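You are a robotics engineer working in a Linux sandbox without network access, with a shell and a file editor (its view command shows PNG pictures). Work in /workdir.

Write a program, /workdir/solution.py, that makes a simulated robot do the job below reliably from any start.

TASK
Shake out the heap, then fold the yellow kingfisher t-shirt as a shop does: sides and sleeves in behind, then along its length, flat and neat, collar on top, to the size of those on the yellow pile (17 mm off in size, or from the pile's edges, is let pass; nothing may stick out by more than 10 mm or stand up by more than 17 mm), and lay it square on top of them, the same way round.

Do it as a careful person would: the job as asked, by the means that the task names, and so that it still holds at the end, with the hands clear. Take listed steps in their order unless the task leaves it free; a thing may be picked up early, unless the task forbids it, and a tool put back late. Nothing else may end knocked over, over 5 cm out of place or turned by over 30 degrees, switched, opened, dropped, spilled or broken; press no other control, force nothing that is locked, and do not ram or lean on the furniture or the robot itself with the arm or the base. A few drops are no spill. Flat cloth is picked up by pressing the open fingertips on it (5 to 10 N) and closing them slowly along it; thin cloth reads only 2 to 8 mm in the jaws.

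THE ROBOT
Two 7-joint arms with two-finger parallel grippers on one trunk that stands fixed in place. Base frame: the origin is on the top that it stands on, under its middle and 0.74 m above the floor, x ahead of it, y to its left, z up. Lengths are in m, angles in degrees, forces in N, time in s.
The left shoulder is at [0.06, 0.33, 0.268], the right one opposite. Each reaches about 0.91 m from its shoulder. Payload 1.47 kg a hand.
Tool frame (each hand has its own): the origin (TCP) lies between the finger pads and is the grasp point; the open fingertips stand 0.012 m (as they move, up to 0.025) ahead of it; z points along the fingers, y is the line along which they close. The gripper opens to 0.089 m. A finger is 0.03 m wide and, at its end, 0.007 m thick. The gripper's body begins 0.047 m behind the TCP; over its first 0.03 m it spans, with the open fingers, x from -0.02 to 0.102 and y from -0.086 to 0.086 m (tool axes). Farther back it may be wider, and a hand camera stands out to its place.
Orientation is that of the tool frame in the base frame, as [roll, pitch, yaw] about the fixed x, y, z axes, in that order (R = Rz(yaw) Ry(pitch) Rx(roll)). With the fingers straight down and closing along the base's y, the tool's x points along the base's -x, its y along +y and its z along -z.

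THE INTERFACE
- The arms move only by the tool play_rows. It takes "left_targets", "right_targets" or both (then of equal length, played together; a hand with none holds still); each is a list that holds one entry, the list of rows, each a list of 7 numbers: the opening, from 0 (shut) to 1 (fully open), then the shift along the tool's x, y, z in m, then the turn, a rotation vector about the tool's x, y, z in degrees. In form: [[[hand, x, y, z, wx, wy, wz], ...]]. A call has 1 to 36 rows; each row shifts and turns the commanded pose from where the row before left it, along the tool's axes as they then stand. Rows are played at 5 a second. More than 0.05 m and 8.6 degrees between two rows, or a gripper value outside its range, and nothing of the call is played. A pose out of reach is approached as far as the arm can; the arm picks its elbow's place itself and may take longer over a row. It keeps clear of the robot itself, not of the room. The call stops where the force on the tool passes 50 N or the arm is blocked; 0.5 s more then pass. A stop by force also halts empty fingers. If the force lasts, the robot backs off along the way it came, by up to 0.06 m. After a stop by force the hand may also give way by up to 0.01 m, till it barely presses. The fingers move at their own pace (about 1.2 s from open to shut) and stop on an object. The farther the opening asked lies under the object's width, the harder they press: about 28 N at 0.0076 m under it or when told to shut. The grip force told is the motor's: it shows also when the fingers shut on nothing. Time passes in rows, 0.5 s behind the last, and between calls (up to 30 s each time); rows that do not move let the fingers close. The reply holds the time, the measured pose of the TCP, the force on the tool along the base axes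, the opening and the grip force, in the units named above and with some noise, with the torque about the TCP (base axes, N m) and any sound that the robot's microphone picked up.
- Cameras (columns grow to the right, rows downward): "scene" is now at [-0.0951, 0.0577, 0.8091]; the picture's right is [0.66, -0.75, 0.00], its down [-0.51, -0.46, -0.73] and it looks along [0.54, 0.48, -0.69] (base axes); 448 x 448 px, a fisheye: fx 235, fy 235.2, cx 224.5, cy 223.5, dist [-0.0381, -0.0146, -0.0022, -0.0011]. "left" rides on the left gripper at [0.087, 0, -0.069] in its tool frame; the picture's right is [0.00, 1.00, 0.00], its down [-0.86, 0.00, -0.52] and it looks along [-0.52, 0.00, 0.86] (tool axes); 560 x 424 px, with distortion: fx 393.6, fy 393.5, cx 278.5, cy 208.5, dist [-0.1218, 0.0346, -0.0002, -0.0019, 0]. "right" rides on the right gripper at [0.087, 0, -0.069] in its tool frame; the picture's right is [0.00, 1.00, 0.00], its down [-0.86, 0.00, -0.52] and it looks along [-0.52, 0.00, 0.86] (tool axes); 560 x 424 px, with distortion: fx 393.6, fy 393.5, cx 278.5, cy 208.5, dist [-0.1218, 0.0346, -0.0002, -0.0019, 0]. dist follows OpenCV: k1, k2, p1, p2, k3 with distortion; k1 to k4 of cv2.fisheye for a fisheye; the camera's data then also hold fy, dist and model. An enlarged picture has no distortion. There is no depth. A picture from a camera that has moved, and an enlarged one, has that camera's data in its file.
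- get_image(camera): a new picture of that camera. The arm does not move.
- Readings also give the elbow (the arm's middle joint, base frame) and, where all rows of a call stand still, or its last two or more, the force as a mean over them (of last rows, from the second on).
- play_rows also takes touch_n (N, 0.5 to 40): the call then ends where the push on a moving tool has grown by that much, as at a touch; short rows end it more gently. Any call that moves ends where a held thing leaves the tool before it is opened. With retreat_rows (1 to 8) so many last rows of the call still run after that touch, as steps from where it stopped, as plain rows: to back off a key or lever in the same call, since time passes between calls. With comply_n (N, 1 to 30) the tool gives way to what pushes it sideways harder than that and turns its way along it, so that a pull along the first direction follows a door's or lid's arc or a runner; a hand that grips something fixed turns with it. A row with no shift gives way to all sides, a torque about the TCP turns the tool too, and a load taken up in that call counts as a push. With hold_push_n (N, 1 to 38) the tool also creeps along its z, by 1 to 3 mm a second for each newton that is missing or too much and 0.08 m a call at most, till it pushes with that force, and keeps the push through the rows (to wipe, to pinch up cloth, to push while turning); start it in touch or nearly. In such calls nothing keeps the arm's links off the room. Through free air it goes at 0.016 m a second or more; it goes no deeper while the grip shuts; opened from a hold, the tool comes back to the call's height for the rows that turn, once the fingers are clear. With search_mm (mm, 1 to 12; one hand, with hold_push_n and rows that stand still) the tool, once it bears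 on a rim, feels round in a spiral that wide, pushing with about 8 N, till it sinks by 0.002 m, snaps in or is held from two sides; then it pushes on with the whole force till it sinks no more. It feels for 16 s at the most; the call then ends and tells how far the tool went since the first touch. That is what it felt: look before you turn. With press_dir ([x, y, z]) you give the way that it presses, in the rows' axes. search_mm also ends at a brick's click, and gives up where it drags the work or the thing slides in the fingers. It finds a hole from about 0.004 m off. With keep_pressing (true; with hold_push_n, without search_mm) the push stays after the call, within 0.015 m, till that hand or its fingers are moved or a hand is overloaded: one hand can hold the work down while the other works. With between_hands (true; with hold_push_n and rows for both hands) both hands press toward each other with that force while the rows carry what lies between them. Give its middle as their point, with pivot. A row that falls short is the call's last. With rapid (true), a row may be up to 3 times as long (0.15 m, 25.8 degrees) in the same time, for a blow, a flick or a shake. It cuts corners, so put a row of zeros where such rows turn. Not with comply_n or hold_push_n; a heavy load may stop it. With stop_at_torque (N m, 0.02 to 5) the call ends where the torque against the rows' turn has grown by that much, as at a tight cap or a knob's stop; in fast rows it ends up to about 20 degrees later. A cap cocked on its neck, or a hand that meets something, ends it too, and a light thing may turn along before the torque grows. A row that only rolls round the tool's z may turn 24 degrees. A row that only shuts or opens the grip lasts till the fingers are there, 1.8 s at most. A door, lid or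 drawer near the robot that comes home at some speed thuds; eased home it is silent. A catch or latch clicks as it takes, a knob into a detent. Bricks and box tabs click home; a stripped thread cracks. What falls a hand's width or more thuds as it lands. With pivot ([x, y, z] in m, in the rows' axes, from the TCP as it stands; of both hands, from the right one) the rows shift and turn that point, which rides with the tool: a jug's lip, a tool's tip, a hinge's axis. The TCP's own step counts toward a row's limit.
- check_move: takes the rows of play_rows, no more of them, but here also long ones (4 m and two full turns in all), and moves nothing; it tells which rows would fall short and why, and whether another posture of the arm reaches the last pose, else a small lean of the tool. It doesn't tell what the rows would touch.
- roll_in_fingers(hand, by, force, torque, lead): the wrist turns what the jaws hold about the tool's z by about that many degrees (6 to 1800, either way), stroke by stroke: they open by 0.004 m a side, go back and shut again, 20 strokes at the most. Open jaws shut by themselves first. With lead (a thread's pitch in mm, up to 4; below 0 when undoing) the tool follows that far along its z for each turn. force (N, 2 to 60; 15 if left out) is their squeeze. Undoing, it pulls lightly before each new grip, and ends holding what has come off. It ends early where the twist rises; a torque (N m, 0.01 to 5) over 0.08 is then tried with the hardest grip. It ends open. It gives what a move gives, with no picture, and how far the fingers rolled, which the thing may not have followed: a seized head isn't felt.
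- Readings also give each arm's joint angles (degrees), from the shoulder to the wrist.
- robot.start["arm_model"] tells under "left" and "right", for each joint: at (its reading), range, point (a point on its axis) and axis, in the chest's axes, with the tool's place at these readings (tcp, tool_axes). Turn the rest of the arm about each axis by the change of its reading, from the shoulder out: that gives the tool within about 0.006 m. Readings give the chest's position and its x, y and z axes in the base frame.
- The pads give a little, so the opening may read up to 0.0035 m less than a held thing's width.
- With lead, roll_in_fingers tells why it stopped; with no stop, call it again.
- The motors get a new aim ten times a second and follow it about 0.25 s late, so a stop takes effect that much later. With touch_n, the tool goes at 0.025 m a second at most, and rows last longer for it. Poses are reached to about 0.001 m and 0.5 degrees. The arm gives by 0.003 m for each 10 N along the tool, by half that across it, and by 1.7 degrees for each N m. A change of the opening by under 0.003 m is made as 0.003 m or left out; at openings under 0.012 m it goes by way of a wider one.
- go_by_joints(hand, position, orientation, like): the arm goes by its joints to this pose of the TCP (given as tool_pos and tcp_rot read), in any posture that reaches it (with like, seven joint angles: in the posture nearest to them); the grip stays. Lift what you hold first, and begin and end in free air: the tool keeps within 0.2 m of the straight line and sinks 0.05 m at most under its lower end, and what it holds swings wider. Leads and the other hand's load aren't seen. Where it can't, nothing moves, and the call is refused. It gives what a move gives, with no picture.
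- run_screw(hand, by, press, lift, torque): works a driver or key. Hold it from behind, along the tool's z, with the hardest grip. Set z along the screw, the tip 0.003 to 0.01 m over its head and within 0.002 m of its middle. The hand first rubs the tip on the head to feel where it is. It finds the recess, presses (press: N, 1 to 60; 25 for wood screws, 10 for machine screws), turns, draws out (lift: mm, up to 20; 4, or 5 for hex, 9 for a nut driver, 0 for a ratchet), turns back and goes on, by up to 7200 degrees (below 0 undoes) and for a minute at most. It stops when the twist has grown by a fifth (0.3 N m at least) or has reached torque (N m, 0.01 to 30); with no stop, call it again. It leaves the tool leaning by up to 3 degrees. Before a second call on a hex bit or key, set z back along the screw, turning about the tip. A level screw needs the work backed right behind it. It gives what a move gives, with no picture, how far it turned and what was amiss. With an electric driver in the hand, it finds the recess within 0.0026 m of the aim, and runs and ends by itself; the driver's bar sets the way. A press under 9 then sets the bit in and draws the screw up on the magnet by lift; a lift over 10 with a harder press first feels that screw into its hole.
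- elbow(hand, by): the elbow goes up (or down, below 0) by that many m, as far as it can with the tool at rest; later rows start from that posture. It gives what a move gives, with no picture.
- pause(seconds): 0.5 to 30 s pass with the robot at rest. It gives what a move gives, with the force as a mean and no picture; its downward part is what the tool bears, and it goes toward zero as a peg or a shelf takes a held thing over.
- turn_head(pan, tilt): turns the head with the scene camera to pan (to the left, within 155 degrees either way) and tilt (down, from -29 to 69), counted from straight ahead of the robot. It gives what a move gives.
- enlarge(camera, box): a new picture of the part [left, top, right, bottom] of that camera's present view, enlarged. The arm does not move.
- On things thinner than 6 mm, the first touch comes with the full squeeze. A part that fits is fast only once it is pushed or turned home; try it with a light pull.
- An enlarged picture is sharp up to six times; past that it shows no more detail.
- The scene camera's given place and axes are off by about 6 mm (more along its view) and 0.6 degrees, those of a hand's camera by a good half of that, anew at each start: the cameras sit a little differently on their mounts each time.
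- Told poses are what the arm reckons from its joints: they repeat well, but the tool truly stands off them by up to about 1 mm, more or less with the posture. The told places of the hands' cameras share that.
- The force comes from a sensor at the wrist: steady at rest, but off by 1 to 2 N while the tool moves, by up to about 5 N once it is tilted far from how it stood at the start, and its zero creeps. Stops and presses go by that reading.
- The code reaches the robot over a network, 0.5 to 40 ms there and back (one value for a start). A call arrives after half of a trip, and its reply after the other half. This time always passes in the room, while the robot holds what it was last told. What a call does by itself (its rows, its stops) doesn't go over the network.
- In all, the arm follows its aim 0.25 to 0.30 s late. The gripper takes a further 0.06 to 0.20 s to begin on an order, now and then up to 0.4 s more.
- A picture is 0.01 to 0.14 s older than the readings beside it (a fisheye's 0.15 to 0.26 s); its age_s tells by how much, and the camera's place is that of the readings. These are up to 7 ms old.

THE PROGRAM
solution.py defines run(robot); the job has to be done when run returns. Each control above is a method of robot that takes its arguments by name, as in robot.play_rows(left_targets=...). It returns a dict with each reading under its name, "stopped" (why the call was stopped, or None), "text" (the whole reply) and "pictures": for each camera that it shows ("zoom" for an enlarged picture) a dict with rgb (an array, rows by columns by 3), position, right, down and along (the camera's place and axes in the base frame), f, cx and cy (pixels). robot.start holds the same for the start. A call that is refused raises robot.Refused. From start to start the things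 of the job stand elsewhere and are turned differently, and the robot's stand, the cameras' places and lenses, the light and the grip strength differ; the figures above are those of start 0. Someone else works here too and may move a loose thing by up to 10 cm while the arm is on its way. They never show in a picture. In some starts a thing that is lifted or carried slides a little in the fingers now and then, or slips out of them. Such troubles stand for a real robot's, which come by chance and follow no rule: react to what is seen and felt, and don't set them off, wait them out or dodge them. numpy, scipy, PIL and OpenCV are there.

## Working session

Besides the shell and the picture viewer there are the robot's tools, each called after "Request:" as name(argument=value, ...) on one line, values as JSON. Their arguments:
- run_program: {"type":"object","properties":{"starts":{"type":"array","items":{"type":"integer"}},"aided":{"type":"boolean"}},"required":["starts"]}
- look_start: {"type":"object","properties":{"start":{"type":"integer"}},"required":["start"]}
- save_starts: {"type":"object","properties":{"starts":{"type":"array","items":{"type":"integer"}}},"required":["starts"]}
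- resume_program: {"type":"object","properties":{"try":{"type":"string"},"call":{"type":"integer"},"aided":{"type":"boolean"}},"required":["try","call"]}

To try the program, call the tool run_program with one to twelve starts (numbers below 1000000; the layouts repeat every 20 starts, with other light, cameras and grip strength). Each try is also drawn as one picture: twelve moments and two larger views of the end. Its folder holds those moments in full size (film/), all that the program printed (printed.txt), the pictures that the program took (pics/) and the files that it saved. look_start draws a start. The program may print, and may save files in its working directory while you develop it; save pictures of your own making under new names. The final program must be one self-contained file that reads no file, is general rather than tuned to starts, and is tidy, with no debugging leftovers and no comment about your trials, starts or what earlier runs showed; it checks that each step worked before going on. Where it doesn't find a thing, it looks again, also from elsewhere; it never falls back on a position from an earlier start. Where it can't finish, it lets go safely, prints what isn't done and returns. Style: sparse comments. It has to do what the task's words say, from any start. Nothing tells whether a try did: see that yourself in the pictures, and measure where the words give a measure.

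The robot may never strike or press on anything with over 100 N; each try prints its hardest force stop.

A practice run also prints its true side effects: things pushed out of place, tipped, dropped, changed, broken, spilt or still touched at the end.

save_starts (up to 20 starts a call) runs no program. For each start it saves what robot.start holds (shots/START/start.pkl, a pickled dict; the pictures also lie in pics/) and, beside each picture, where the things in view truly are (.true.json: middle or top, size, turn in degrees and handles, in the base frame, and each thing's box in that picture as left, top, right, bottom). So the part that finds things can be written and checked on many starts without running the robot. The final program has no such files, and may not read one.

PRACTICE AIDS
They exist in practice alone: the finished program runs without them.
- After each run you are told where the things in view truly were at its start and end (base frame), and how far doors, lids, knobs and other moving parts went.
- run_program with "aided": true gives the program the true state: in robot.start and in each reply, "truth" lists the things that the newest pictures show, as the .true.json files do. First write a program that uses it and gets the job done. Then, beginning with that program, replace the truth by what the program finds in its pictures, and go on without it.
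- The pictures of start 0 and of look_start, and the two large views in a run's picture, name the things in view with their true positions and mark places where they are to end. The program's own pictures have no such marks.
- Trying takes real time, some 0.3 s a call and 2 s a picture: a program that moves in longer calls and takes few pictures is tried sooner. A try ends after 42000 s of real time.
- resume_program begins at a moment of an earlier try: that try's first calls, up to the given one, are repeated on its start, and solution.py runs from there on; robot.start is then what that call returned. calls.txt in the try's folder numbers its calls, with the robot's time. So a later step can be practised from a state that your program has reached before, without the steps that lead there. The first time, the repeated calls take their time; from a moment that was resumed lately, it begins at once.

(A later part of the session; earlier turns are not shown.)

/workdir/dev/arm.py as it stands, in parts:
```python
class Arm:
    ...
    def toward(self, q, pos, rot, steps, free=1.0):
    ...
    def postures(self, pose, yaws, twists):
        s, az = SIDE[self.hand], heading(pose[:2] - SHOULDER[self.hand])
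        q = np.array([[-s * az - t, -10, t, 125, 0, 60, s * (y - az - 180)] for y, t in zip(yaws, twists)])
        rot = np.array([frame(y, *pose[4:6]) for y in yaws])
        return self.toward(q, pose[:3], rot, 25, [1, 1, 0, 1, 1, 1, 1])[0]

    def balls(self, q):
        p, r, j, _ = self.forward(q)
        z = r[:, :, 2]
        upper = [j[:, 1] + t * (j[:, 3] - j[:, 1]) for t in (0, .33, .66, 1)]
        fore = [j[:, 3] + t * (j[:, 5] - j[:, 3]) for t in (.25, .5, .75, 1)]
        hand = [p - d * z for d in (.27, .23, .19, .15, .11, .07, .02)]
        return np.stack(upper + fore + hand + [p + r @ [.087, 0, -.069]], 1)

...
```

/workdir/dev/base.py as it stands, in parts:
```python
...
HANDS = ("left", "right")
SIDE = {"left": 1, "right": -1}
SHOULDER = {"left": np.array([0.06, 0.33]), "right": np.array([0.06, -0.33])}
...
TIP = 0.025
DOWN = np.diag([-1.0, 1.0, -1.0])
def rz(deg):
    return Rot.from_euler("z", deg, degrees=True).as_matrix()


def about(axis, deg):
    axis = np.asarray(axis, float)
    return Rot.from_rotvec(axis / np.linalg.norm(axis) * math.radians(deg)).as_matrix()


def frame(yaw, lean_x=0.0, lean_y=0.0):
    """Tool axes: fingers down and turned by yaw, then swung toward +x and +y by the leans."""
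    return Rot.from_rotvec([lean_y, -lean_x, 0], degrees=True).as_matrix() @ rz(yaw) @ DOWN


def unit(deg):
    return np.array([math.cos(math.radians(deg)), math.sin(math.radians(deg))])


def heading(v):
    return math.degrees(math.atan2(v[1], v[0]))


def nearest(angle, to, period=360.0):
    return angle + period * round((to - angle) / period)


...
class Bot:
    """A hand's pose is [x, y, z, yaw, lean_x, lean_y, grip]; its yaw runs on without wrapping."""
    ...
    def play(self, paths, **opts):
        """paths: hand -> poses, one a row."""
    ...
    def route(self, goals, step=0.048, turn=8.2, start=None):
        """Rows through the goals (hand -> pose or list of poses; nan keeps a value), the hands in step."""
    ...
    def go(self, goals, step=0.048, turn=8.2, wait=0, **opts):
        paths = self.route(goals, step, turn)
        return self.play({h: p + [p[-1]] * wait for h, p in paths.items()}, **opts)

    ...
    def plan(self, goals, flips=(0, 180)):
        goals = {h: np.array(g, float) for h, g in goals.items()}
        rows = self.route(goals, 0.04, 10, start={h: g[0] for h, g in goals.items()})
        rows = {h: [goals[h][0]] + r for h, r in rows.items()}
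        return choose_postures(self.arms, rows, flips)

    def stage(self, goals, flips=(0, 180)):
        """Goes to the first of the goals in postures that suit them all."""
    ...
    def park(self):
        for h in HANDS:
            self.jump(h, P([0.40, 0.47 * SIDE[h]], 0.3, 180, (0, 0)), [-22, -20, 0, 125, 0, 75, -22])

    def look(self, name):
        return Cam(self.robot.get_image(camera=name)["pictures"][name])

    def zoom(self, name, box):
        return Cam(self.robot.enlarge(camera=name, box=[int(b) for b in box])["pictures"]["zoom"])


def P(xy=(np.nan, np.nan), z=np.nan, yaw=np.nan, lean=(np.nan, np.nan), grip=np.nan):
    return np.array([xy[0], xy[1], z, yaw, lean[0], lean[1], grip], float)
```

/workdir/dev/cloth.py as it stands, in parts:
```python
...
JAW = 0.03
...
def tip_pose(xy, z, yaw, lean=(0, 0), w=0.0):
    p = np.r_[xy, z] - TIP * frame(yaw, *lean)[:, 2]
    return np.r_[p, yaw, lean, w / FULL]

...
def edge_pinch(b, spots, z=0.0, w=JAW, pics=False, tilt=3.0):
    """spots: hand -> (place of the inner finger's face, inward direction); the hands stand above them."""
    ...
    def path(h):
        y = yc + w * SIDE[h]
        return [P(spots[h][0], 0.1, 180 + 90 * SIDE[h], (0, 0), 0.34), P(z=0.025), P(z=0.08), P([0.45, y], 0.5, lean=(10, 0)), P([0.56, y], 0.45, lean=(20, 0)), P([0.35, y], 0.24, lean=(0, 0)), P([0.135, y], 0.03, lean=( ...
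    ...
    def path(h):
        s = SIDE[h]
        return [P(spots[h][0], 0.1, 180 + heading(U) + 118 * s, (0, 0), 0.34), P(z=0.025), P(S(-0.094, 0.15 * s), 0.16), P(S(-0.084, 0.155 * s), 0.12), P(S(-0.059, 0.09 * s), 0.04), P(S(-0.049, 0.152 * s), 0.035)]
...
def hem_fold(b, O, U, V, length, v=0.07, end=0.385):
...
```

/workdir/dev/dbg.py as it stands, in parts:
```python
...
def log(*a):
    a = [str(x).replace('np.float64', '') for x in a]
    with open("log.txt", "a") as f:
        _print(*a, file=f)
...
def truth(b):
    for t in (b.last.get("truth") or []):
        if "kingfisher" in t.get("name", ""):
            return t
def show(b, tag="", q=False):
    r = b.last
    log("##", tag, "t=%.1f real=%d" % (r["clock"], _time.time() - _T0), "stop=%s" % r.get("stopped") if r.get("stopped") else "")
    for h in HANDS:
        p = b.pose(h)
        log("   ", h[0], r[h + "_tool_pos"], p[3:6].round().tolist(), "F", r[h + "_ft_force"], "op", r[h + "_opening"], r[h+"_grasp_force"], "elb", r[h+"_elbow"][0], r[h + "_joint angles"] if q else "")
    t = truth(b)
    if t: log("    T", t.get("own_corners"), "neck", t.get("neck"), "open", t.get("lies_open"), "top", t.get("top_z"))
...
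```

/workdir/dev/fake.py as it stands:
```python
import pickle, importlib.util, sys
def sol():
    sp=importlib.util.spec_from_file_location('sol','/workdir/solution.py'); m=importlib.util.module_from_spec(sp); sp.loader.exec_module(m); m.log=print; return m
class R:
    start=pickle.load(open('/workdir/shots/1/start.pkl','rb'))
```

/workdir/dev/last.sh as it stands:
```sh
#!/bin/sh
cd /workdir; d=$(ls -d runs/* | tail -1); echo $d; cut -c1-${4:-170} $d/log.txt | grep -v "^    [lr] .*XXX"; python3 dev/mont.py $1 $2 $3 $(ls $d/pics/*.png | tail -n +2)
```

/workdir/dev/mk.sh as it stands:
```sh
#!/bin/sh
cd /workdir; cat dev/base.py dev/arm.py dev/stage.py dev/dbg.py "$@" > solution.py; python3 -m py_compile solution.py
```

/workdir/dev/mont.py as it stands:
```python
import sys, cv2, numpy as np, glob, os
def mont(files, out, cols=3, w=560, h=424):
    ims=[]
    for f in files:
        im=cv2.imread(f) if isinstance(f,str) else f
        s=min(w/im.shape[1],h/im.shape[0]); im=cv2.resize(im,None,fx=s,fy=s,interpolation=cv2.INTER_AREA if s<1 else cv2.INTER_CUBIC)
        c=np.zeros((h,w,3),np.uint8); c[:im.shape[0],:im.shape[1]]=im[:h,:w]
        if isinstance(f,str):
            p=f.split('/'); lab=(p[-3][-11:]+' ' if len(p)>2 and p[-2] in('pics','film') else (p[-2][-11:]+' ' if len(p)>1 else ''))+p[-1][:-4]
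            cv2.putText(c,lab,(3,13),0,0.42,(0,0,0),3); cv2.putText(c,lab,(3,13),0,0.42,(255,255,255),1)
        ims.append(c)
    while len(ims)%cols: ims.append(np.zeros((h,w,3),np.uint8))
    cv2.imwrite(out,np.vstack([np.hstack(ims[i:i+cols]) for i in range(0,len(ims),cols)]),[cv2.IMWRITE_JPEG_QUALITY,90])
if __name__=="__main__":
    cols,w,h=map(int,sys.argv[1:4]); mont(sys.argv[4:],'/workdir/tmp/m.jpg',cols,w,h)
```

View /workdir/tmp/m.jpg

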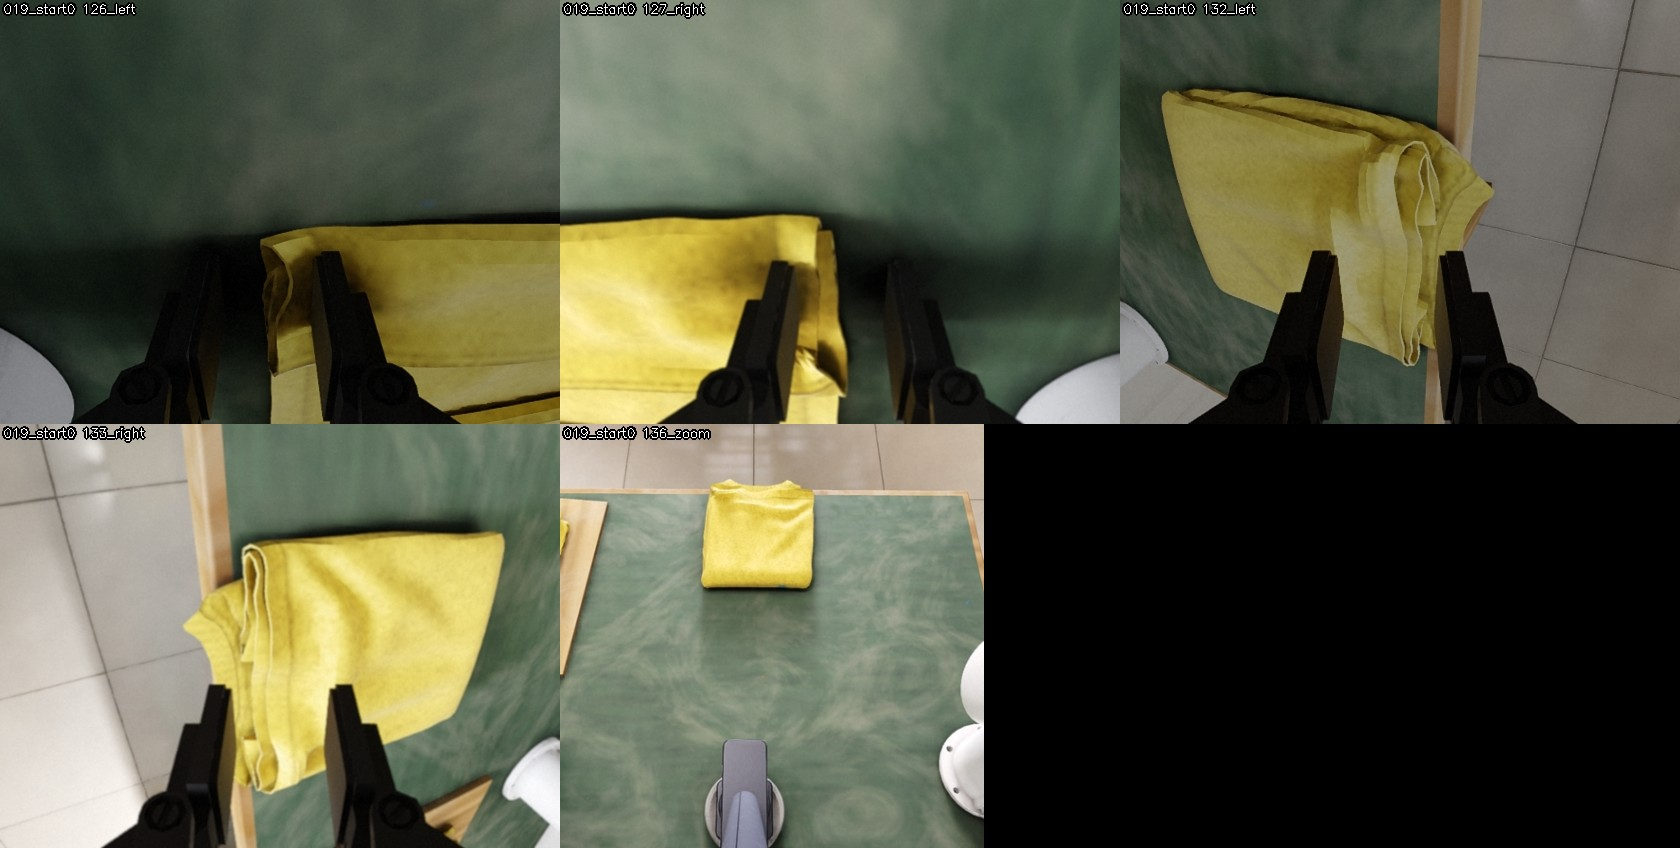

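View /workdir/runs/019_start0/film.png

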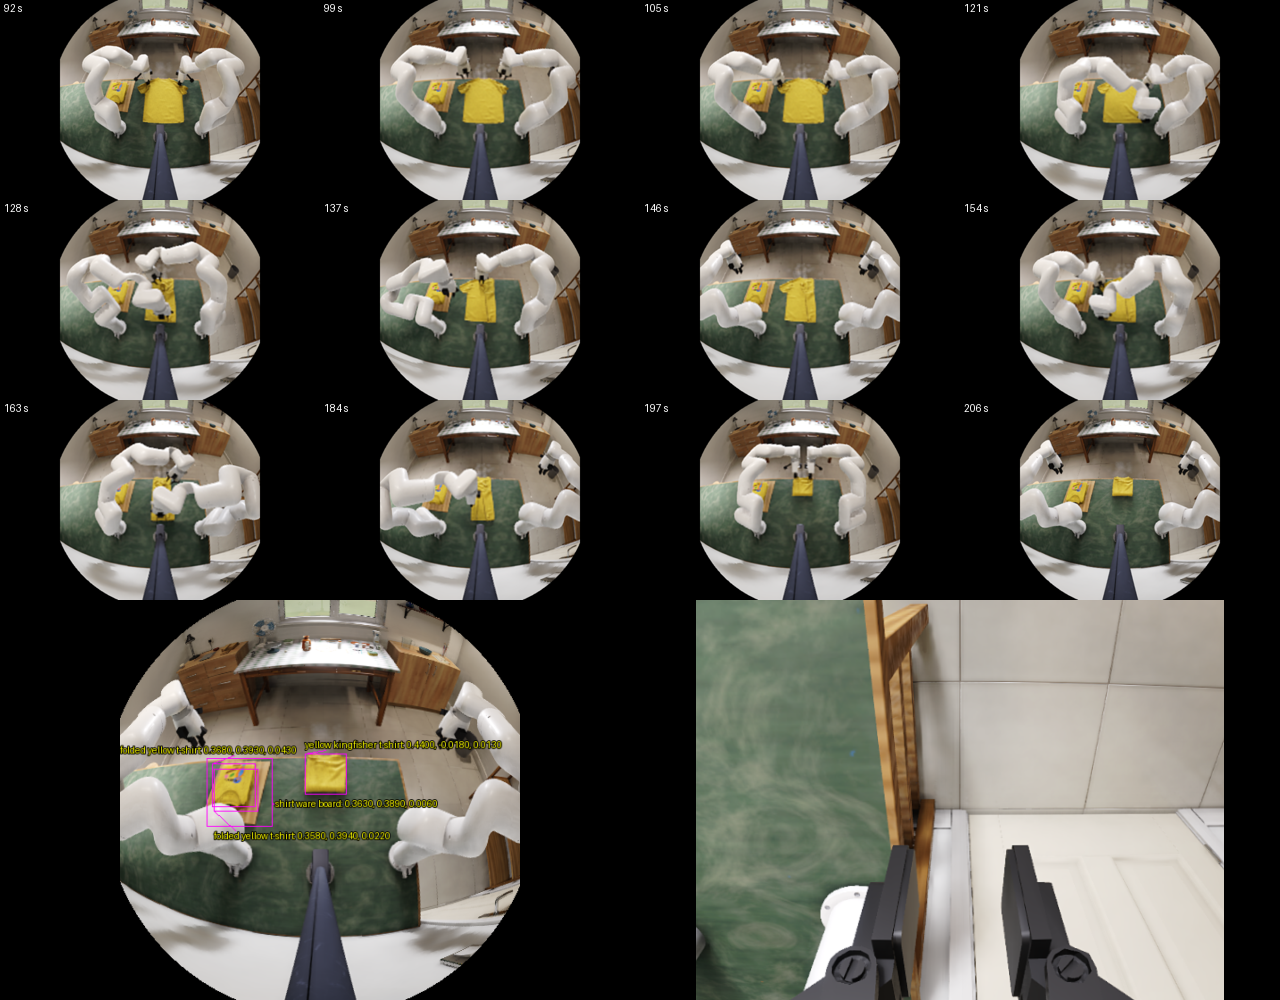

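```bash
cd /workdir
tail -4 runs/019_start0/calls.txt
cat > dev/e15.py <<'E'

def pile_truth(b):
    t = max((t for t in b.last["truth"] if t["name"].startswith("folded")), key=lambda t: t["centre"][2])
    return np.array(t["centre"][:2]), t["yaw"] - 90

def views(b, C, h="left"):
    b.stage({h: [P(C + [-0.07, 0], 0.33, 180, (31, 0), 0.34)] * 2}, (0,)); b.look(h)
    b.stage({h: [P(C + [0, -0.24], 0.14, 90, (0, 45), 0.34)] * 2}, (0,)); b.look(h)

def run(robot):
    b = Bot(robot); show(b, "start", True)
    C, a = pile_truth(b); A = unit(a); top = 0.054
    F = np.array([0.338, -0.016]); U = unit(-1.0)
    L = 0.232; bite = 0.02; h = "left"
    yaw0, yaw1 = 270 + heading(U), 270 + a
    near = C - 0.1145 * A
    lift = [tip_pose(F + U * x, z, yaw0) for x, z in ((bite, 0.03), (0.06, 0.11), (0.13, 0.19), (0.19, 0.25), (0.2, 0.33))]
    hang = tip_pose(near - 0.008 * A, 0.33, yaw1, -15 * A)
    R = L - bite
    def lay(t):
        th = t * math.pi / 2
        return tip_pose(near + A * (-0.008 + (R + 0.008) * math.sin(th) ** 1.25), top + 0.02 + (R - 0.02) * max(math.cos(th), 0) ** 1.25, yaw1, -(15 + 35 * t) * A)
    b.stage({h: [tip_pose(F, 0.1, yaw0, w=JAW), tip_pose(F, 0, yaw0)] + lift + [hang] + [lay(t) for t in (0, .25, .5, .75, 1)]}, (0,))
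    assert edge_pinch(b, {h: (F + bite * U, U)}, w=0.04, pics=True)
    b.go({h: lift}, step=0.03); show(b, "lifted")
    b.zoom("scene", [134, 84, 314, 264])
    b.go({h: hang}, step=0.03, wait=2); show(b, "hang")
    b.zoom("scene", [84, 144, 224, 284])
    b.go({h: lay(0)}, step=0.02)
    b.play({h: [lay(t) for t in np.arange(1, 17) / 16]}); show(b, "laid")
    b.look(h); b.zoom("scene", [84, 144, 224, 284])
    end = lay(1); back = -frame(*end[3:6])[:, 2]
    b.play({h: [end + np.r_[back * d, 0, 0, 0, g] for d, g in ((0, 0.1), (0.003, 0.2), (0.008, 0.25), (0.02, 0.25), (0.04, 0.25), (0.07, 0.25))]}); show(b, "released")
    b.look(h)
    b.go({h: P(z=0.25, lean=(0, 0))})
    views(b, C); show(b, "end"); log(truth(b))
    b.park(); b.zoom("scene", [114, 174, 194, 254])
E
dev/mk.sh dev/cloth.py dev/e15.py
```

```text
102 199.3 s get_image
103 202.7 s go_by_joints
104 206.1 s go_by_joints
105 206.1 s enlarge
```

Request:
resume_program(try="runs/019_start0", call=105, aided=true)

```text
start 0: the program ran to its end; ended at 240 s after 23 calls; force stops 0; side effects: pressed on wally- with the arm or base; picture: runs/020_start0/film.png
truly, at the start (base frame, m): yellow kingfisher t-shirt middle [0.281, 0.093, 0.032], its own corners (two of the hem, then the upper outer ends) [[0.285, 0.014, 0.001], [0.276, 0.086, 0.001], [0.379, 0.142, 0.001], [0.204, 0.038, 0.001]], the middle of its top edge [0.303, 0.177, 0.005], 21% lying open; folded yellow t-shirt middle [0.368, 0.393, 0.043], turned 86.0 degrees; folded yellow t-shirt middle [0.358, 0.394, 0.022], turned 84.0 degrees; shirt ware board middle [0.363, 0.389, 0.006], turned 85.0 degrees
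truly, at the end (base frame, m): yellow kingfisher t-shirt middle [0.357, 0.396, 0.074], its own corners (two of the hem, then the upper outer ends) [[0.294, 0.34, 0.055], [0.323, 0.439, 0.061], [0.307, 0.351, 0.074], [0.287, 0.42, 0.066]], the middle of its top edge [0.255, 0.384, 0.059], 23% lying open; folded yellow t-shirt middle [0.368, 0.393, 0.043], turned 86.0 degrees; folded yellow t-shirt middle [0.358, 0.394, 0.022], turned 84.0 degrees; shirt ware board middle [0.363, 0.389, 0.006], turned 85.0 degrees
```

```bash
cd /workdir && dev/last.sh 3 560 424 330
```

```text
runs/020_start0
## start t=206.1 real=97 
    l [0.3999, 0.4694, 0.2996] [180.0, -0.0, -0.0] F [0.1, -0.2, 0.2] op 0.0303 0.1 elb 0.0049 [-21.5, -21.6, -0.6, 126.4, -0.3, 75.2, -22.0]
    r [0.4001, -0.4698, 0.3002] [180.0, 0.0, 0.0] F [0.3, -0.3, 0.0] op 0.0303 0.1 elb 0.0048 [-21.8, -21.7, -0.5, 126.5, -0.2, 75.2, -22.0]
    T [[0.539, -0.054, 0.008], [0.544, 0.018, 0.006], [0.446, -0.065, 0.014], [0.478, 0.003, 0.011]] neck [0.555, -0.021, 0.002] open 0.27 top 0.037
stage room 0.065 {'left': ([101.0, 5.0, -50.0, 131.0, 6.0, 46.0, 136.0], (0.0))}
## pressed t=212.2 real=114 
    l [0.3382, -0.0171, 0.0291] [269.0, 3.0, -0.0] F [1.4, 0.1, 8.9] op 0.0411 1.9 elb 0.088 
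    r [0.4001, -0.4699, 0.3002] [180.0, -0.0, -0.0] F [0.1, -0.2, -0.2] op 0.0303 0.1 elb 0.0048 
    T [[0.538, -0.053, 0.008], [0.542, 0.017, 0.007], [0.445, -0.064, 0.012], [0.477, 0.003, 0.011]] neck [0.555, -0.021, 0.002] open 0.27 top 0.038
## shut t=214.8 real=139 
    l [0.3559, -0.0188, 0.0309] [269.0, 3.0, -0.0] F [-3.7, 1.4, 16.1] op 0.0065 8.5 elb 0.0949 
    r [0.4001, -0.4699, 0.3002] [180.0, -0.0, -0.0] F [0.1, -0.3, 0.0] op 0.0303 0.1 elb 0.0048 
    T [[0.538, -0.054, 0.008], [0.542, 0.017, 0.006], [0.446, -0.065, 0.013], [0.478, 0.003, 0.011]] neck [0.555, -0.021, 0.002] open 0.27 top 0.037
## lifted t=218.3 real=167 
    l [0.537, -0.0195, 0.3548] [269.0, 0.0, -0.0] F [0.0, 0.3, 0.0] op 0.0044 3.2 elb 0.1791 
    r [0.4001, -0.4699, 0.3001] [180.0, -0.0, -0.0] F [0.1, -0.3, 0.0] op 0.0303 0.1 elb 0.0048 
    T [[0.579, -0.068, 0.109], [0.598, 0.024, 0.117], [0.535, -0.064, 0.174], [0.539, 0.0, 0.146]] neck [0.529, -0.033, 0.11] open 0.11 top 0.341
## hang t=222.6 real=194 
    l [0.2515, 0.401, 0.355] [266.0, -15.0, 1.0] F [-0.2, 0.0, -0.3] op 0.0044 2.9 elb -0.044 
    r [0.4002, -0.4697, 0.3] [180.0, -0.0, -0.0] F [0.4, -0.4, 0.0] op 0.0303 0.0 elb 0.0048 
    T [[0.301, 0.358, 0.109], [0.325, 0.445, 0.123], [0.249, 0.363, 0.165], [0.257, 0.426, 0.142]] neck [0.239, 0.392, 0.111] open 0.11 top 0.341
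## laid t=227.7 real=241 
    l [0.4853, 0.3855, 0.0915] [266.0, -50.0, 3.0] F [-0.5, 0.0, 0.3] op 0.0044 3.7 elb 0.2939 
    r [0.4002, -0.4699, 0.3] [180.0, -0.0, -0.0] F [0.0, -0.1, 0.0] op 0.0303 0.1 elb 0.0048 
    T [[0.294, 0.34, 0.055], [0.323, 0.439, 0.061], [0.308, 0.351, 0.075], [0.289, 0.42, 0.067]] neck [0.255, 0.384, 0.062] open 0.23 top 0.107
## released t=229.4 real=253 
    l [0.5379, 0.3812, 0.1342] [266.0, -50.0, 3.0] F [0.1, 0.1, 0.4] op 0.0224 0.0 elb 0.33 
    r [0.4002, -0.4698, 0.3] [180.0, -0.0, -0.0] F [0.2, -0.1, 0.2] op 0.0303 0.1 elb 0.0048 
    T [[0.294, 0.34, 0.055], [0.323, 0.439, 0.061], [0.307, 0.351, 0.074], [0.287, 0.42, 0.066]] neck [0.255, 0.384, 0.059] open 0.23 top 0.11
stage room -0.029 {'left': ([55.0, -99.0, -25.0, 154.0, -50.0, 97.0, 36.0], (0.0))}
stage room 0.100 {'left': ([48.0, 11.0, 0.0, 123.0, -28.0, 83.0, -29.0], (0.0))}
## end t=237.4 real=260 
    l [0.3681, 0.1524, 0.14] [90.0, -0.0, 45.0] F [0.1, -0.4, 0.1] op 0.0224 0.0 elb 0.133 
    r [0.4003, -0.4695, 0.3001] [180.0, -0.0, -0.0] F [0.3, 0.0, -0.3] op 0.0303 0.0 elb 0.0049 
    T [[0.294, 0.34, 0.055], [0.323, 0.439, 0.061], [0.307, 0.351, 0.074], [0.287, 0.42, 0.066]] neck [0.255, 0.384, 0.059] open 0.23 top 0.11
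{'name': 'yellow kingfisher t-shirt', 'centre': [0.357, 0.396, 0.074], 'corners': [[0.463, 0.452, 0.068], [0.257, 0.482, 0.072], [0.238, 0.363, 0.066], [0.446, 0.32, 0.065]], 'top_z': 0.11, 'own_corners': [[0.294, 0.34, 0.055], [0.323, 0.439, 0.061], [0.307, 0.351, 0.074], [0.287, 0.42, 0.066]], 'lies_open': 0.23, 'neck': [0.255
```

View /workdir/tmp/m.jpg

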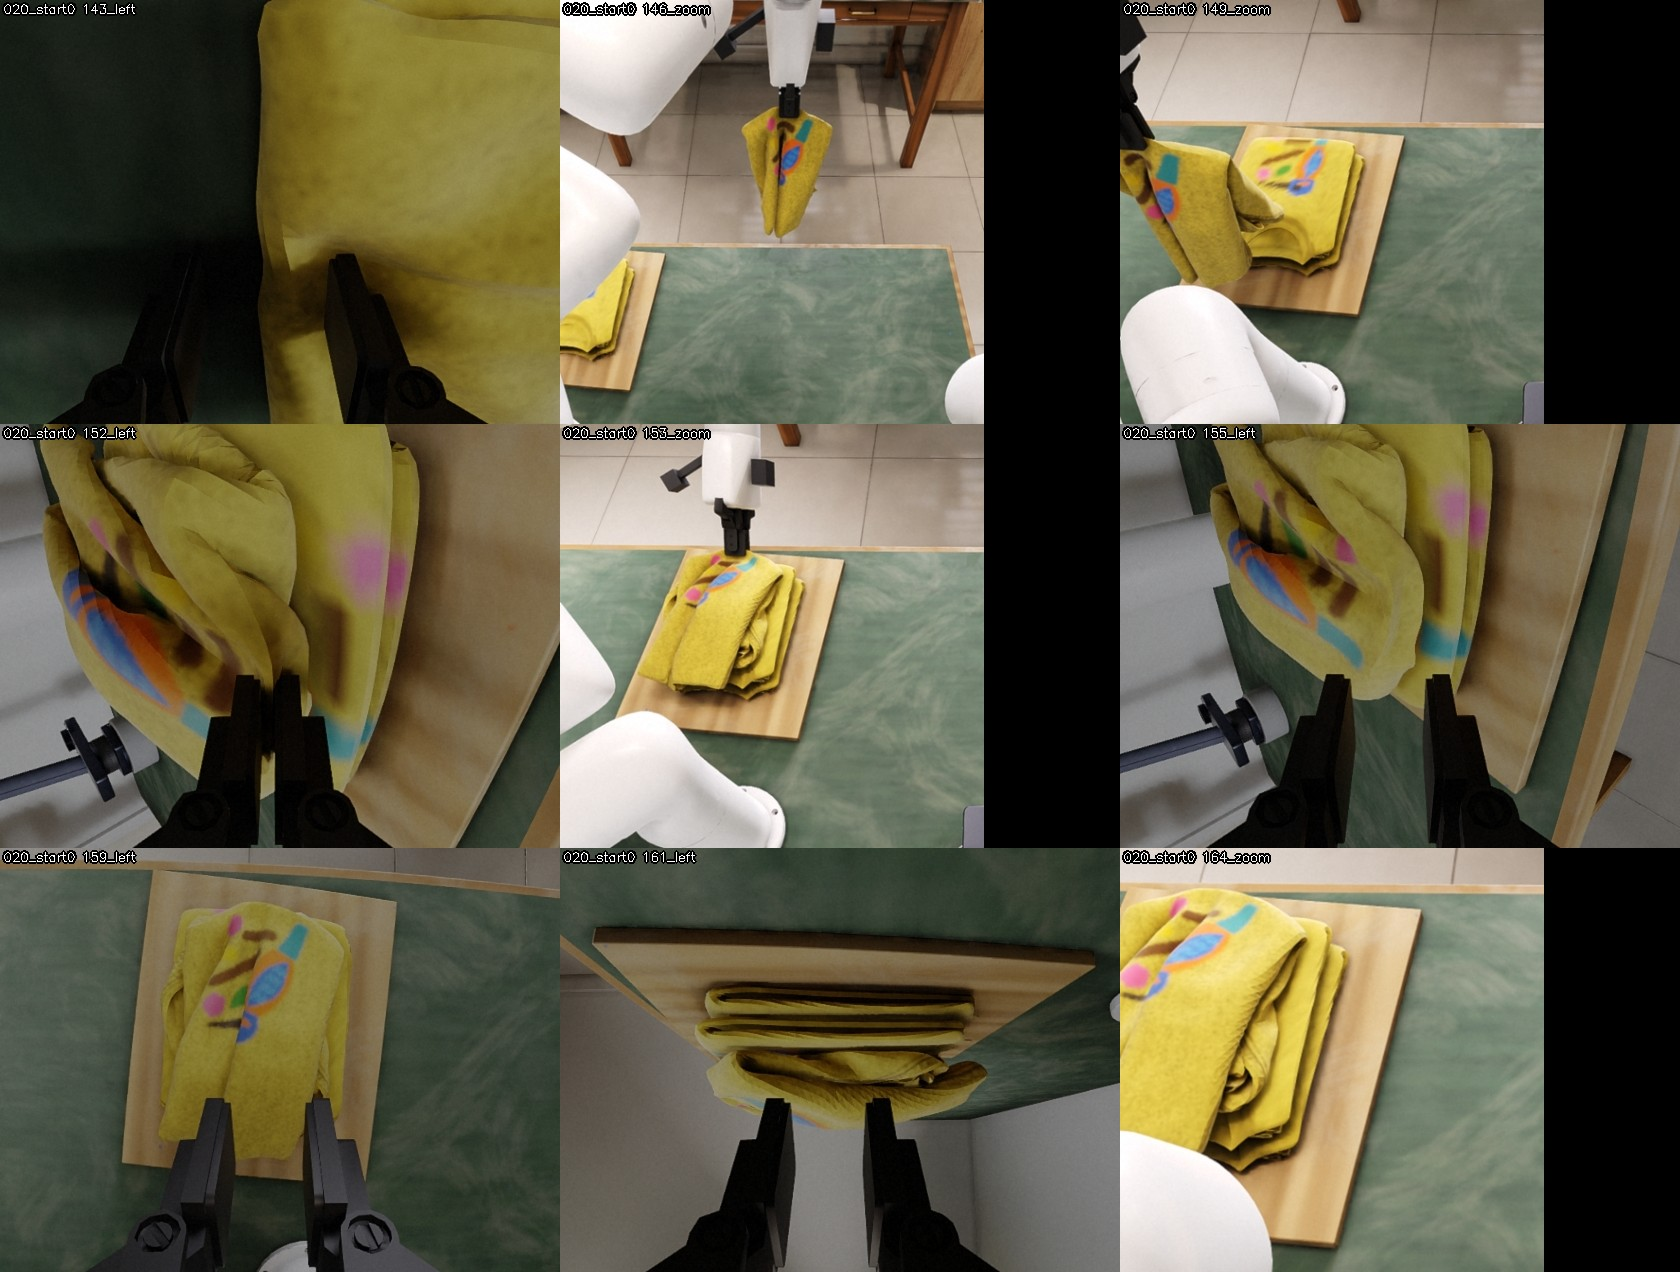

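```bash
cd /workdir
cat > dev/e16.py <<'E'

def pile_truth(b):
    t = max((t for t in b.last["truth"] if t["name"].startswith("folded")), key=lambda t: t["centre"][2])
    return np.array(t["centre"][:2]), t["yaw"] - 90

def side_hold(h, mid, z, axis, half, turn, slope, yaw=None):
    """Pose of a hand that holds a package's side: turn is the package's flip, slope the fingers' angle to it."""
    s = SIDE[h]
    r = rz(axis) @ about([0, 1, 0], -turn) @ about([1, 0, 0], -s * (90 - slope)) @ frame(180)
    tip = np.r_[mid + s * half * unit(axis + 90), z]
    d = r[:, 2]
    lean = d[:2] / max(np.hypot(d[0], d[1]), 1e-9) * math.degrees(math.acos(np.clip(-d[2], -1, 1)))
    yaw = heading(-((frame(0, *lean) @ DOWN).T @ r[:, 0]))
    return np.r_[tip - TIP * d, nearest(yaw, 180 + axis + s * turn), lean, 0]

def carry_paths(M, a0, half, R, C, a1, top=0.054, end_slope=-35):
    U, A = unit(a0), unit(a1)
    far = C + 0.1145 * A
    high = top + R + 0.045
    lift = [(M, 0.002, a0, 0, 87), (M, 0.03, a0, 10, 65), (M - 0.02 * U, 0.09, a0, 30, 40), (M - 0.06 * U, 0.16, a0, 60, 15), (M - 0.09 * U, high, a0, 85, 0)]
    over = [(far, high, a1, 95, 0)]
    lay = []
    for t in np.arange(0, 13) / 12:
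        th = t * math.pi / 2
        lay.append((far + A * (0.0 - (R + 0.002) * math.sin(th) ** 1.2), top + 0.018 + (R - 0.018) * max(math.cos(th), 0) ** 1.2, a1, 100 + 80 * t, end_slope * t))
    f = lambda seq: {h: [side_hold(h, m, z, a, half, t, s) for m, z, a, t, s in seq] for h in HANDS}
    return f(lift), f(over), f(lay)
E
cat > tmp/t1.py <<'E'
import sys; sys.path.insert(0,'/workdir/dev')
import fake, numpy as np
m=fake.sol(); b=m.Bot(fake.R)
np.set_printoptions(precision=3,suppress=True,linewidth=200)
for C,a1 in (((0.368,0.393),-4),((0.37,0.43),14),((0.37,0.43),-9),((0.33,0.39),14),((0.33,0.39),-9)):
  for es in (-25,-35,-50):
    l,o,y=m.carry_paths(np.array([0.52,-0.025]),0,0.07,0.182,np.array(C),a1,end_slope=es)
    g={h:l[h]+o[h]+y[h][::3] for h in m.HANDS}
    ch,room=b.plan(g)
    print(C,a1,es,round(room,3),{h:(q.round(),t) for h,(q,t) in ch.items()}, [round(b.plan({h:g[h]})[1],3) for h in m.HANDS])
for h in m.HANDS: print(np.array(g[h]))
E
dev/mk.sh dev/cloth.py dev/e16.py; python3 tmp/t1.py
```

```text
(0.368, 0.393) -4 -25 -0.075 {'left': (array([ 76.,  43., -50., 110.,  48.,  48.,  -1.]), np.float64(0.0)), 'right': (array([ 26.,  26.,   0., 119.,   5.,  34.,  22.]), np.float64(0.0))} [np.float64(-0.075), np.float64(-0.043)]
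(0.368, 0.393) -4 -35 -0.075 {'left': (array([ 76.,  43., -50., 110.,  48.,  48.,  -1.]), np.float64(0.0)), 'right': (array([ 26.,  26.,   0., 119.,   5.,  34.,  22.]), np.float64(0.0))} [np.float64(-0.075), np.float64(-0.043)]
(0.368, 0.393) -4 -50 -0.075 {'left': (array([ 76.,  43., -50., 110.,  48.,  48.,  -1.]), np.float64(0.0)), 'right': (array([ 26.,  26.,   0., 119.,   5.,  34.,  22.]), np.float64(0.0))} [np.float64(-0.075), np.float64(-0.066)]
(0.37, 0.43) 14 -25 -0.133 {'left': (array([ 76.,  43., -50., 110.,  48.,  48.,  -1.]), np.float64(0.0)), 'right': (array([ 51.,  29., -25., 118.,  25.,  36.,   9.]), np.float64(0.0))} [np.float64(-0.077), np.float64(-0.133)]
(0.37, 0.43) 14 -35 -0.133 {'left': (array([ 76.,  43., -50., 110.,  48.,  48.,  -1.]), np.float64(0.0)), 'right': (array([ 51.,  29., -25., 118.,  25.,  36.,   9.]), np.float64(0.0))} [np.float64(-0.077), np.float64(-0.133)]
(0.37, 0.43) 14 -50 -0.133 {'left': (array([ 76.,  43., -50., 110.,  48.,  48.,  -1.]), np.float64(0.0)), 'right': (array([ 51.,  29., -25., 118.,  25.,  36.,   9.]), np.float64(0.0))} [np.float64(-0.077), np.float64(-0.133)]
(0.37, 0.43) -9 -25 -0.089 {'left': (array([ 76.,  43., -50., 110.,  48.,  48.,  -1.]), np.float64(0.0)), 'right': (array([ 26.,  26.,   0., 119.,   5.,  34.,  22.]), np.float64(0.0))} [np.float64(-0.089), np.float64(0.004)]
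(0.37, 0.43) -9 -35 -0.089 {'left': (array([ 76.,  43., -50., 110.,  48.,  48.,  -1.]), np.float64(0.0)), 'right': (array([ 26.,  26.,   0., 119.,   5.,  34.,  22.]), np.float64(0.0))} [np.float64(-0.089), np.float64(-0.011)]
(0.37, 0.43) -9 -50 -0.089 {'left': (array([ 76.,  43., -50., 110.,  48.,  48.,  -1.]), np.float64(0.0)), 'right': (array([ 51.,  29., -25., 118.,  25.,  36.,   9.]), np.float64(0.0))} [np.float64(-0.089), np.float64(-0.078)]
(0.33, 0.39) 14 -25 -0.112 {'left': (array([ 76.,  43., -50., 110.,  48.,  48.,  -1.]), np.float64(0.0)), 'right': (array([ 26.,  26.,   0., 119.,   5.,  34.,  22.]), np.float64(0.0))} [np.float64(-0.054), np.float64(-0.112)]
(0.33, 0.39) 14 -35 -0.112 {'left': (array([ 76.,  43., -50., 110.,  48.,  48.,  -1.]), np.float64(0.0)), 'right': (array([ 26.,  26.,   0., 119.,   5.,  34.,  22.]), np.float64(0.0))} [np.float64(-0.054), np.float64(-0.112)]
(0.33, 0.39) 14 -50 -0.112 {'left': (array([ 76.,  43., -50., 110.,  48.,  48.,  -1.]), np.float64(0.0)), 'right': (array([ 26.,  26.,   0., 119.,   5.,  34.,  22.]), np.float64(0.0))} [np.float64(-0.054), np.float64(-0.112)]
(0.33, 0.39) -9 -25 -0.051 {'left': (array([ 76.,  43., -50., 110.,  48.,  48.,  -1.]), np.float64(0.0)), 'right': (array([ 26.,  26.,   0., 119.,   5.,  34.,  22.]), np.float64(0.0))} [np.float64(-0.051), np.float64(-0.002)]
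(0.33, 0.39) -9 -35 -0.051 {'left': (array([ 76.,  43., -50., 110.,  48.,  48.,  -1.]), np.float64(0.0)), 'right': (array([ 26.,  26.,   0., 119.,   5.,  34.,  22.]), np.float64(0.0))} [np.float64(-0.051), np.float64(0.004)]
(0.33, 0.39) -9 -50 -0.051 {'left': (array([ 76.,  43., -50., 110.,  48.,  48.,  -1.]), np.float64(0.0)), 'right': (array([ 26.,  26.,   0., 119.,   5.,  34.,  22.]), np.float64(0.0))} [np.float64(-0.051), np.float64(-0.016)]
[[  0.52    0.046   0.027 180.      0.     -3.      0.   ]
 [  0.516   0.056   0.052 177.778   9.355 -25.121   0.   ]
 [  0.492   0.064   0.104 165.756  21.733 -51.8     0.   ]
 [  0.454   0.069   0.163 132.212  18.663 -80.428   0.   ]
 [  0.43    0.07    0.281  95.      0.    -90.      0.   ]
 [  0.458   0.466   0.281 436.    -14.079 -88.892   0.   ]
 [  0.458   0.466   0.236 431.    -14.079 -88.892   0.   ]
 [  0.405   0.474   0.224 400.723 -28.476 -78.8     0.   ]
 [  0.344   0.482   0.188 377.109 -30.821 -64.084   0.   ]
 [  0.297   0.486   0.138 360.939 -22.155 -50.457   0.   ]
 [  0.275   0.486   0.091 351.     -6.257 -39.508   0.   ]]
[[  0.52   -0.096   0.027 180.      0.      3.      0.   ]
 [  0.516  -0.106   0.052 182.222   9.355  25.121   0.   ]
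 [  0.492  -0.114   0.104 194.244  21.733  51.8     0.   ]
 [  0.454  -0.119   0.163 227.788  18.663  80.428   0.   ]
 [  0.43   -0.12    0.281 265.      0.     90.      0.   ]
 [  0.428   0.278   0.281 -94.     14.079  88.892   0.   ]
 [  0.428   0.278   0.236 -89.     14.079  88.892   0.   ]
 [  0.376   0.287   0.224 -58.723  -2.731  83.743   0.   ]
 [  0.315   0.298   0.188 -35.109  -9.51   70.472   0.   ]
 [  0.269   0.309   0.138 -18.939  -5.478  54.834   0.   ]
 [  0.248   0.316   0.091  -9.      6.257  39.508   0.   ]]
```

```bash
cd /workdir && sed -i 's/180 + axis + s \* turn/180 + axis - s * turn/' dev/e16.py && dev/mk.sh dev/cloth.py dev/e16.py; python3 tmp/t1.py | sed 's/np.float64//g; s/array//g'
```

```text
(0.368, 0.393) -4 -25 -0.099 {'left': (([ 31.,  29.,   0., 114.,   4.,  36.,  27.]), (0.0)), 'right': (([  2.,  28.,  25., 119., -16.,  35.,  37.]), (0.0))} [(-0.092), (-0.099)]
(0.368, 0.393) -4 -35 -0.088 {'left': (([ 31.,  29.,   0., 114.,   4.,  36.,  27.]), (0.0)), 'right': (([ 73.,  39., -50., 116.,  47.,  45.,  -6.]), (0.0))} [(-0.075), (-0.088)]
(0.368, 0.393) -4 -50 -0.053 {'left': (([ 31.,  29.,   0., 114.,   4.,  36.,  27.]), (0.0)), 'right': (([ 26.,  26.,   0., 119.,   5.,  34.,  22.]), (0.0))} [(-0.053), (-0.026)]
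(0.37, 0.43) 14 -25 -0.098 {'left': (([ 31.,  29.,   0., 114.,   4.,  36.,  27.]), (0.0)), 'right': (([ 73.,  39., -50., 116.,  47.,  45.,  -6.]), (0.0))} [(-0.072), (-0.098)]
(0.37, 0.43) 14 -35 -0.063 {'left': (([ 31.,  29.,   0., 114.,   4.,  36.,  27.]), (0.0)), 'right': (([ 26.,  26.,   0., 119.,   5.,  34.,  22.]), (0.0))} [(-0.052), (-0.063)]
(0.37, 0.43) 14 -50 -0.044 {'left': (([ 31.,  29.,   0., 114.,   4.,  36.,  27.]), (0.0)), 'right': (([ 26.,  26.,   0., 119.,   5.,  34.,  22.]), (0.0))} [(-0.044), (0.007)]
(0.37, 0.43) -9 -25 -0.103 {'left': (([ 31.,  29.,   0., 114.,   4.,  36.,  27.]), (0.0)), 'right': (([  2.,  28.,  25., 119., -16.,  35.,  37.]), (0.0))} [(-0.103), (-0.099)]
(0.37, 0.43) -9 -35 -0.089 {'left': (([ 31.,  29.,   0., 114.,   4.,  36.,  27.]), (0.0)), 'right': (([ 73.,  39., -50., 116.,  47.,  45.,  -6.]), (0.0))} [(-0.089), (-0.072)]
(0.37, 0.43) -9 -50 -0.072 {'left': (([ 31.,  29.,   0., 114.,   4.,  36.,  27.]), (0.0)), 'right': (([ 51.,  29., -25., 118.,  25.,  36.,   9.]), (0.0))} [(-0.072), (-0.019)]
(0.33, 0.39) 14 -25 -0.108 {'left': (([ 31.,  29.,   0., 114.,   4.,  36.,  27.]), (0.0)), 'right': (([  2.,  28.,  25., 119., -16.,  35.,  37.]), (0.0))} [(-0.07), (-0.108)]
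(0.33, 0.39) 14 -35 -0.09 {'left': (([ 31.,  29.,   0., 114.,   4.,  36.,  27.]), (0.0)), 'right': (([ 73.,  39., -50., 116.,  47.,  45.,  -6.]), (0.0))} [(-0.075), (-0.09)]
(0.33, 0.39) 14 -50 -0.08 {'left': (([ 31.,  29.,   0., 114.,   4.,  36.,  27.]), (0.0)), 'right': (([ 26.,  26.,   0., 119.,   5.,  34.,  22.]), (0.0))} [(-0.08), (-0.008)]
(0.33, 0.39) -9 -25 -0.107 {'left': (([ 31.,  29.,   0., 114.,   4.,  36.,  27.]), (0.0)), 'right': (([  2.,  28.,  25., 119., -16.,  35.,  37.]), (0.0))} [(-0.107), (-0.099)]
(0.33, 0.39) -9 -35 -0.099 {'left': (([ 31.,  29.,   0., 114.,   4.,  36.,  27.]), (0.0)), 'right': (([  2.,  28.,  25., 119., -16.,  35.,  37.]), (0.0))} [(-0.094), (-0.099)]
(0.33, 0.39) -9 -50 -0.078 {'left': (([ 31.,  29.,   0., 114.,   4.,  36.,  27.]), (0.0)), 'right': (([ 73.,  39., -50., 116.,  47.,  45.,  -6.]), (0.0))} [(-0.078), (-0.028)]
[[  0.52    0.046   0.027 180.      0.     -3.      0.   ]
 [  0.516   0.056   0.052 177.778   9.355 -25.121   0.   ]
 [  0.492   0.064   0.104 165.756  21.733 -51.8     0.   ]
 [  0.454   0.069   0.163 132.212  18.663 -80.428   0.   ]
 [  0.43    0.07    0.281  95.      0.    -90.      0.   ]
 [  0.458   0.466   0.281  76.    -14.079 -88.892   0.   ]
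 [  0.458   0.466   0.236  71.    -14.079 -88.892   0.   ]
 [  0.405   0.474   0.224  40.723 -28.476 -78.8     0.   ]
 [  0.344   0.482   0.188  17.109 -30.821 -64.084   0.   ]
 [  0.297   0.486   0.138   0.939 -22.155 -50.457   0.   ]
 [  0.275   0.486   0.091  -9.     -6.257 -39.508   0.   ]]
[[  0.52   -0.096   0.027 180.      0.      3.      0.   ]
 [  0.516  -0.106   0.052 182.222   9.355  25.121   0.   ]
 [  0.492  -0.114   0.104 194.244  21.733  51.8     0.   ]
 [  0.454  -0.119   0.163 227.788  18.663  80.428   0.   ]
 [  0.43   -0.12    0.281 265.      0.     90.      0.   ]
 [  0.428   0.278   0.281 266.     14.079  88.892   0.   ]
 [  0.428   0.278   0.236 271.     14.079  88.892   0.   ]
 [  0.376   0.287   0.224 301.277  -2.731  83.743   0.   ]
 [  0.315   0.298   0.188 324.891  -9.51   70.472   0.   ]
 [  0.269   0.309   0.138 341.061  -5.478  54.834   0.   ]
 [  0.248   0.316   0.091 351.      6.257  39.508   0.   ]]
```

```bash
cd /workdir && cat >> dev/fake.py <<'E'

import numpy as np
def diag(m, b, h, goals, twist=0, flip=0, every=2):
    A=b.arms[h]; g=np.array(goals,float)
    rows=[g[0]]+b.route({h:g},0.04,10,start={h:g[0]})[h]
    q=A.postures(g[0],[g[0][3]+flip],[twist])
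    for i,row in enumerate(rows):
        q,miss=A.toward(q,row[:3],(m.frame(*row[3:6])@m.rz(-flip))[None],3)
        c=A.balls(q)
        if i%every==0:
            print(i,row[:6].round(2),q[0].round(),'miss %.3f elb %.2f,%.2f base %.3f pole %.3f cam %.3f'%(miss[0],c[0,3,0],c[0,3,2],(np.linalg.norm(c[0,8:,:2]-m.SHOULDER[h],axis=1)-A.RADII[8:]-0.07).min(),(np.linalg.norm(c[0,2:,:2],axis=1)-A.RADII[2:]).min()-0.04,c[0,-1,2]))
E
cat > tmp/t2.py <<'E'
import sys; sys.path.insert(0,'/workdir/dev')
import fake, numpy as np
m=fake.sol(); b=m.Bot(fake.R)
np.set_printoptions(precision=3,suppress=True,linewidth=200)
l,o,y=m.carry_paths(np.array([0.52,-0.025]),0,0.07,0.182,np.array((0.368,0.393)),-4,end_slope=-35)
for h in m.HANDS:
    fake.diag(m,b,h,l[h]+o[h]+y[h][::3],0,0,4)
E
python3 tmp/t2.py
```

```text
0 [  0.52   0.05   0.03 180.     0.    -3.  ] [ 31.  29.   0. 114.   4.  36.  27.] miss 0.000 elb 0.22,0.50 base 0.413 pole 0.214 cam 0.096
4 [  0.52   0.06   0.05 177.78   9.35 -25.12] [  3.  23.  27. 130.  38.  13. -12.] miss 0.001 elb 0.21,0.52 base 0.324 pole 0.249 cam 0.129
8 [  0.49   0.06   0.1  165.76  21.73 -51.8 ] [-55.  70.  89. 140.  67. -23. -85.] miss 0.014 elb 0.26,0.37 base 0.230 pole 0.340 cam 0.186
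12 [  0.47   0.07   0.14 143.39  19.69 -70.88] [ -69.   76.   88.  147.   56.   -4. -101.] miss 0.000 elb 0.21,0.34 base 0.218 pole 0.358 cam 0.229
16 [  0.44   0.07   0.21 117.33  11.2  -84.26] [ -78.   74.   90.  150.   45.   14. -109.] miss 0.000 elb 0.17,0.35 base 0.229 pole 0.372 cam 0.298
20 [  0.44   0.11   0.28  93.73  -0.57 -89.98] [ -87.   71.   95.  146.   35.   35. -110.] miss 0.000 elb 0.13,0.37 base 0.257 pole 0.384 cam 0.368
24 [  0.46   0.26   0.28  88.64  -2.85 -89.9 ] [-100.   69.   89.  132.   23.   63. -107.] miss 0.000 elb 0.06,0.37 base 0.282 pole 0.417 cam 0.368
28 [  0.48   0.41   0.28  83.55  -5.14 -89.82] [ -98.   72.   82.  107.   15.   87. -105.] miss 0.000 elb 0.07,0.35 base 0.330 pole 0.423 cam 0.368
32 [  0.49   0.48   0.24  76.    -6.28 -89.78] [ -92.   80.   78.   88.    9.   99. -112.] miss 0.000 elb 0.10,0.31 base 0.363 pole 0.430 cam 0.322
36 [  0.43   0.48   0.22  48.7  -17.21 -83.89] [ -96.   83.   82.   91.   -0.  107. -130.] miss 0.000 elb 0.08,0.30 base 0.316 pole 0.430 cam 0.304
40 [  0.36   0.49   0.17  20.09 -18.74 -70.48] [-110.   88.   86.  105.  -18.  108. -155.] miss 0.000 elb 0.01,0.28 base 0.235 pole 0.424 cam 0.237
44 [  0.31   0.49   0.1    0.17  -7.68 -57.78] [-126.   96.   88.  121.  -38.  102. -178.] miss 0.000 elb -0.07,0.24 base 0.186 pole 0.406 cam 0.149
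0 [  0.52  -0.1    0.03 180.     0.     3.  ] [ 26.  26.  -0. 119.   5.  34.  22.] miss 0.000 elb 0.22,0.51 base 0.390 pole 0.224 cam 0.096
4 [  0.52  -0.11   0.05 182.22   9.35  25.12] [ -3.  20.  27. 133.  44.  16. -22.] miss 0.001 elb 0.20,0.53 base 0.308 pole 0.254 cam 0.129
8 [  0.49  -0.11   0.1  194.24  21.73  51.8 ] [-37.  13.  52. 141.  99.  34. -93.] miss 0.000 elb 0.16,0.55 base 0.225 pole 0.271 cam 0.186
12 [  0.47  -0.12   0.14 216.61  19.69  70.88] [ -46.   12.   49.  145.   95.   59. -116.] miss 0.000 elb 0.16,0.55 base 0.220 pole 0.279 cam 0.229
16 [  0.44  -0.12   0.21 242.67  11.2   84.26] [ -52.    8.   49.  145.   88.   79. -130.] miss 0.000 elb 0.14,0.55 base 0.234 pole 0.269 cam 0.298
20 [  0.43  -0.08   0.28 265.55   0.57  89.98] [ -52.   -0.   52.  142.   90.   90. -138.] miss 0.000 elb 0.11,0.56 base 0.253 pole 0.243 cam 0.368
24 [  0.45   0.07   0.28 267.73   2.85  89.9 ] [ -35.   15.   63.  132.  105.   62. -145.] miss 0.000 elb 0.17,0.54 base 0.283 pole 0.267 cam 0.368
28 [  0.47   0.22   0.28 269.91   5.14  89.82] [  -6.   36.   58.  109.  112.   38. -158.] miss 0.000 elb 0.26,0.49 base 0.359 pole 0.269 cam 0.368
32 [  0.48   0.29   0.24 276.     6.28  89.78] [   9.   49.   51.   93.  114.   33. -171.] miss 0.000 elb 0.29,0.43 base 0.410 pole 0.251 cam 0.322
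36 [  0.42   0.29   0.22 303.3   -5.37  85.47] [  12.   45.   49.   98.  108.   34. -183.] miss 0.000 elb 0.28,0.45 base 0.399 pole 0.241 cam 0.304
40 [  0.34   0.3    0.17 331.91  -8.75  72.4 ] [  20.   41.   46.  103.  109.   24. -207.] miss 0.000 elb 0.25,0.47 base 0.369 pole 0.206 cam 0.237
44 [  0.3    0.31   0.1  351.83   0.44  58.29] [  40.   40.   33.   99.  130.   10. -242.] miss 0.000 elb 0.21,0.47 base 0.351 pole 0.144 cam 0.149
```

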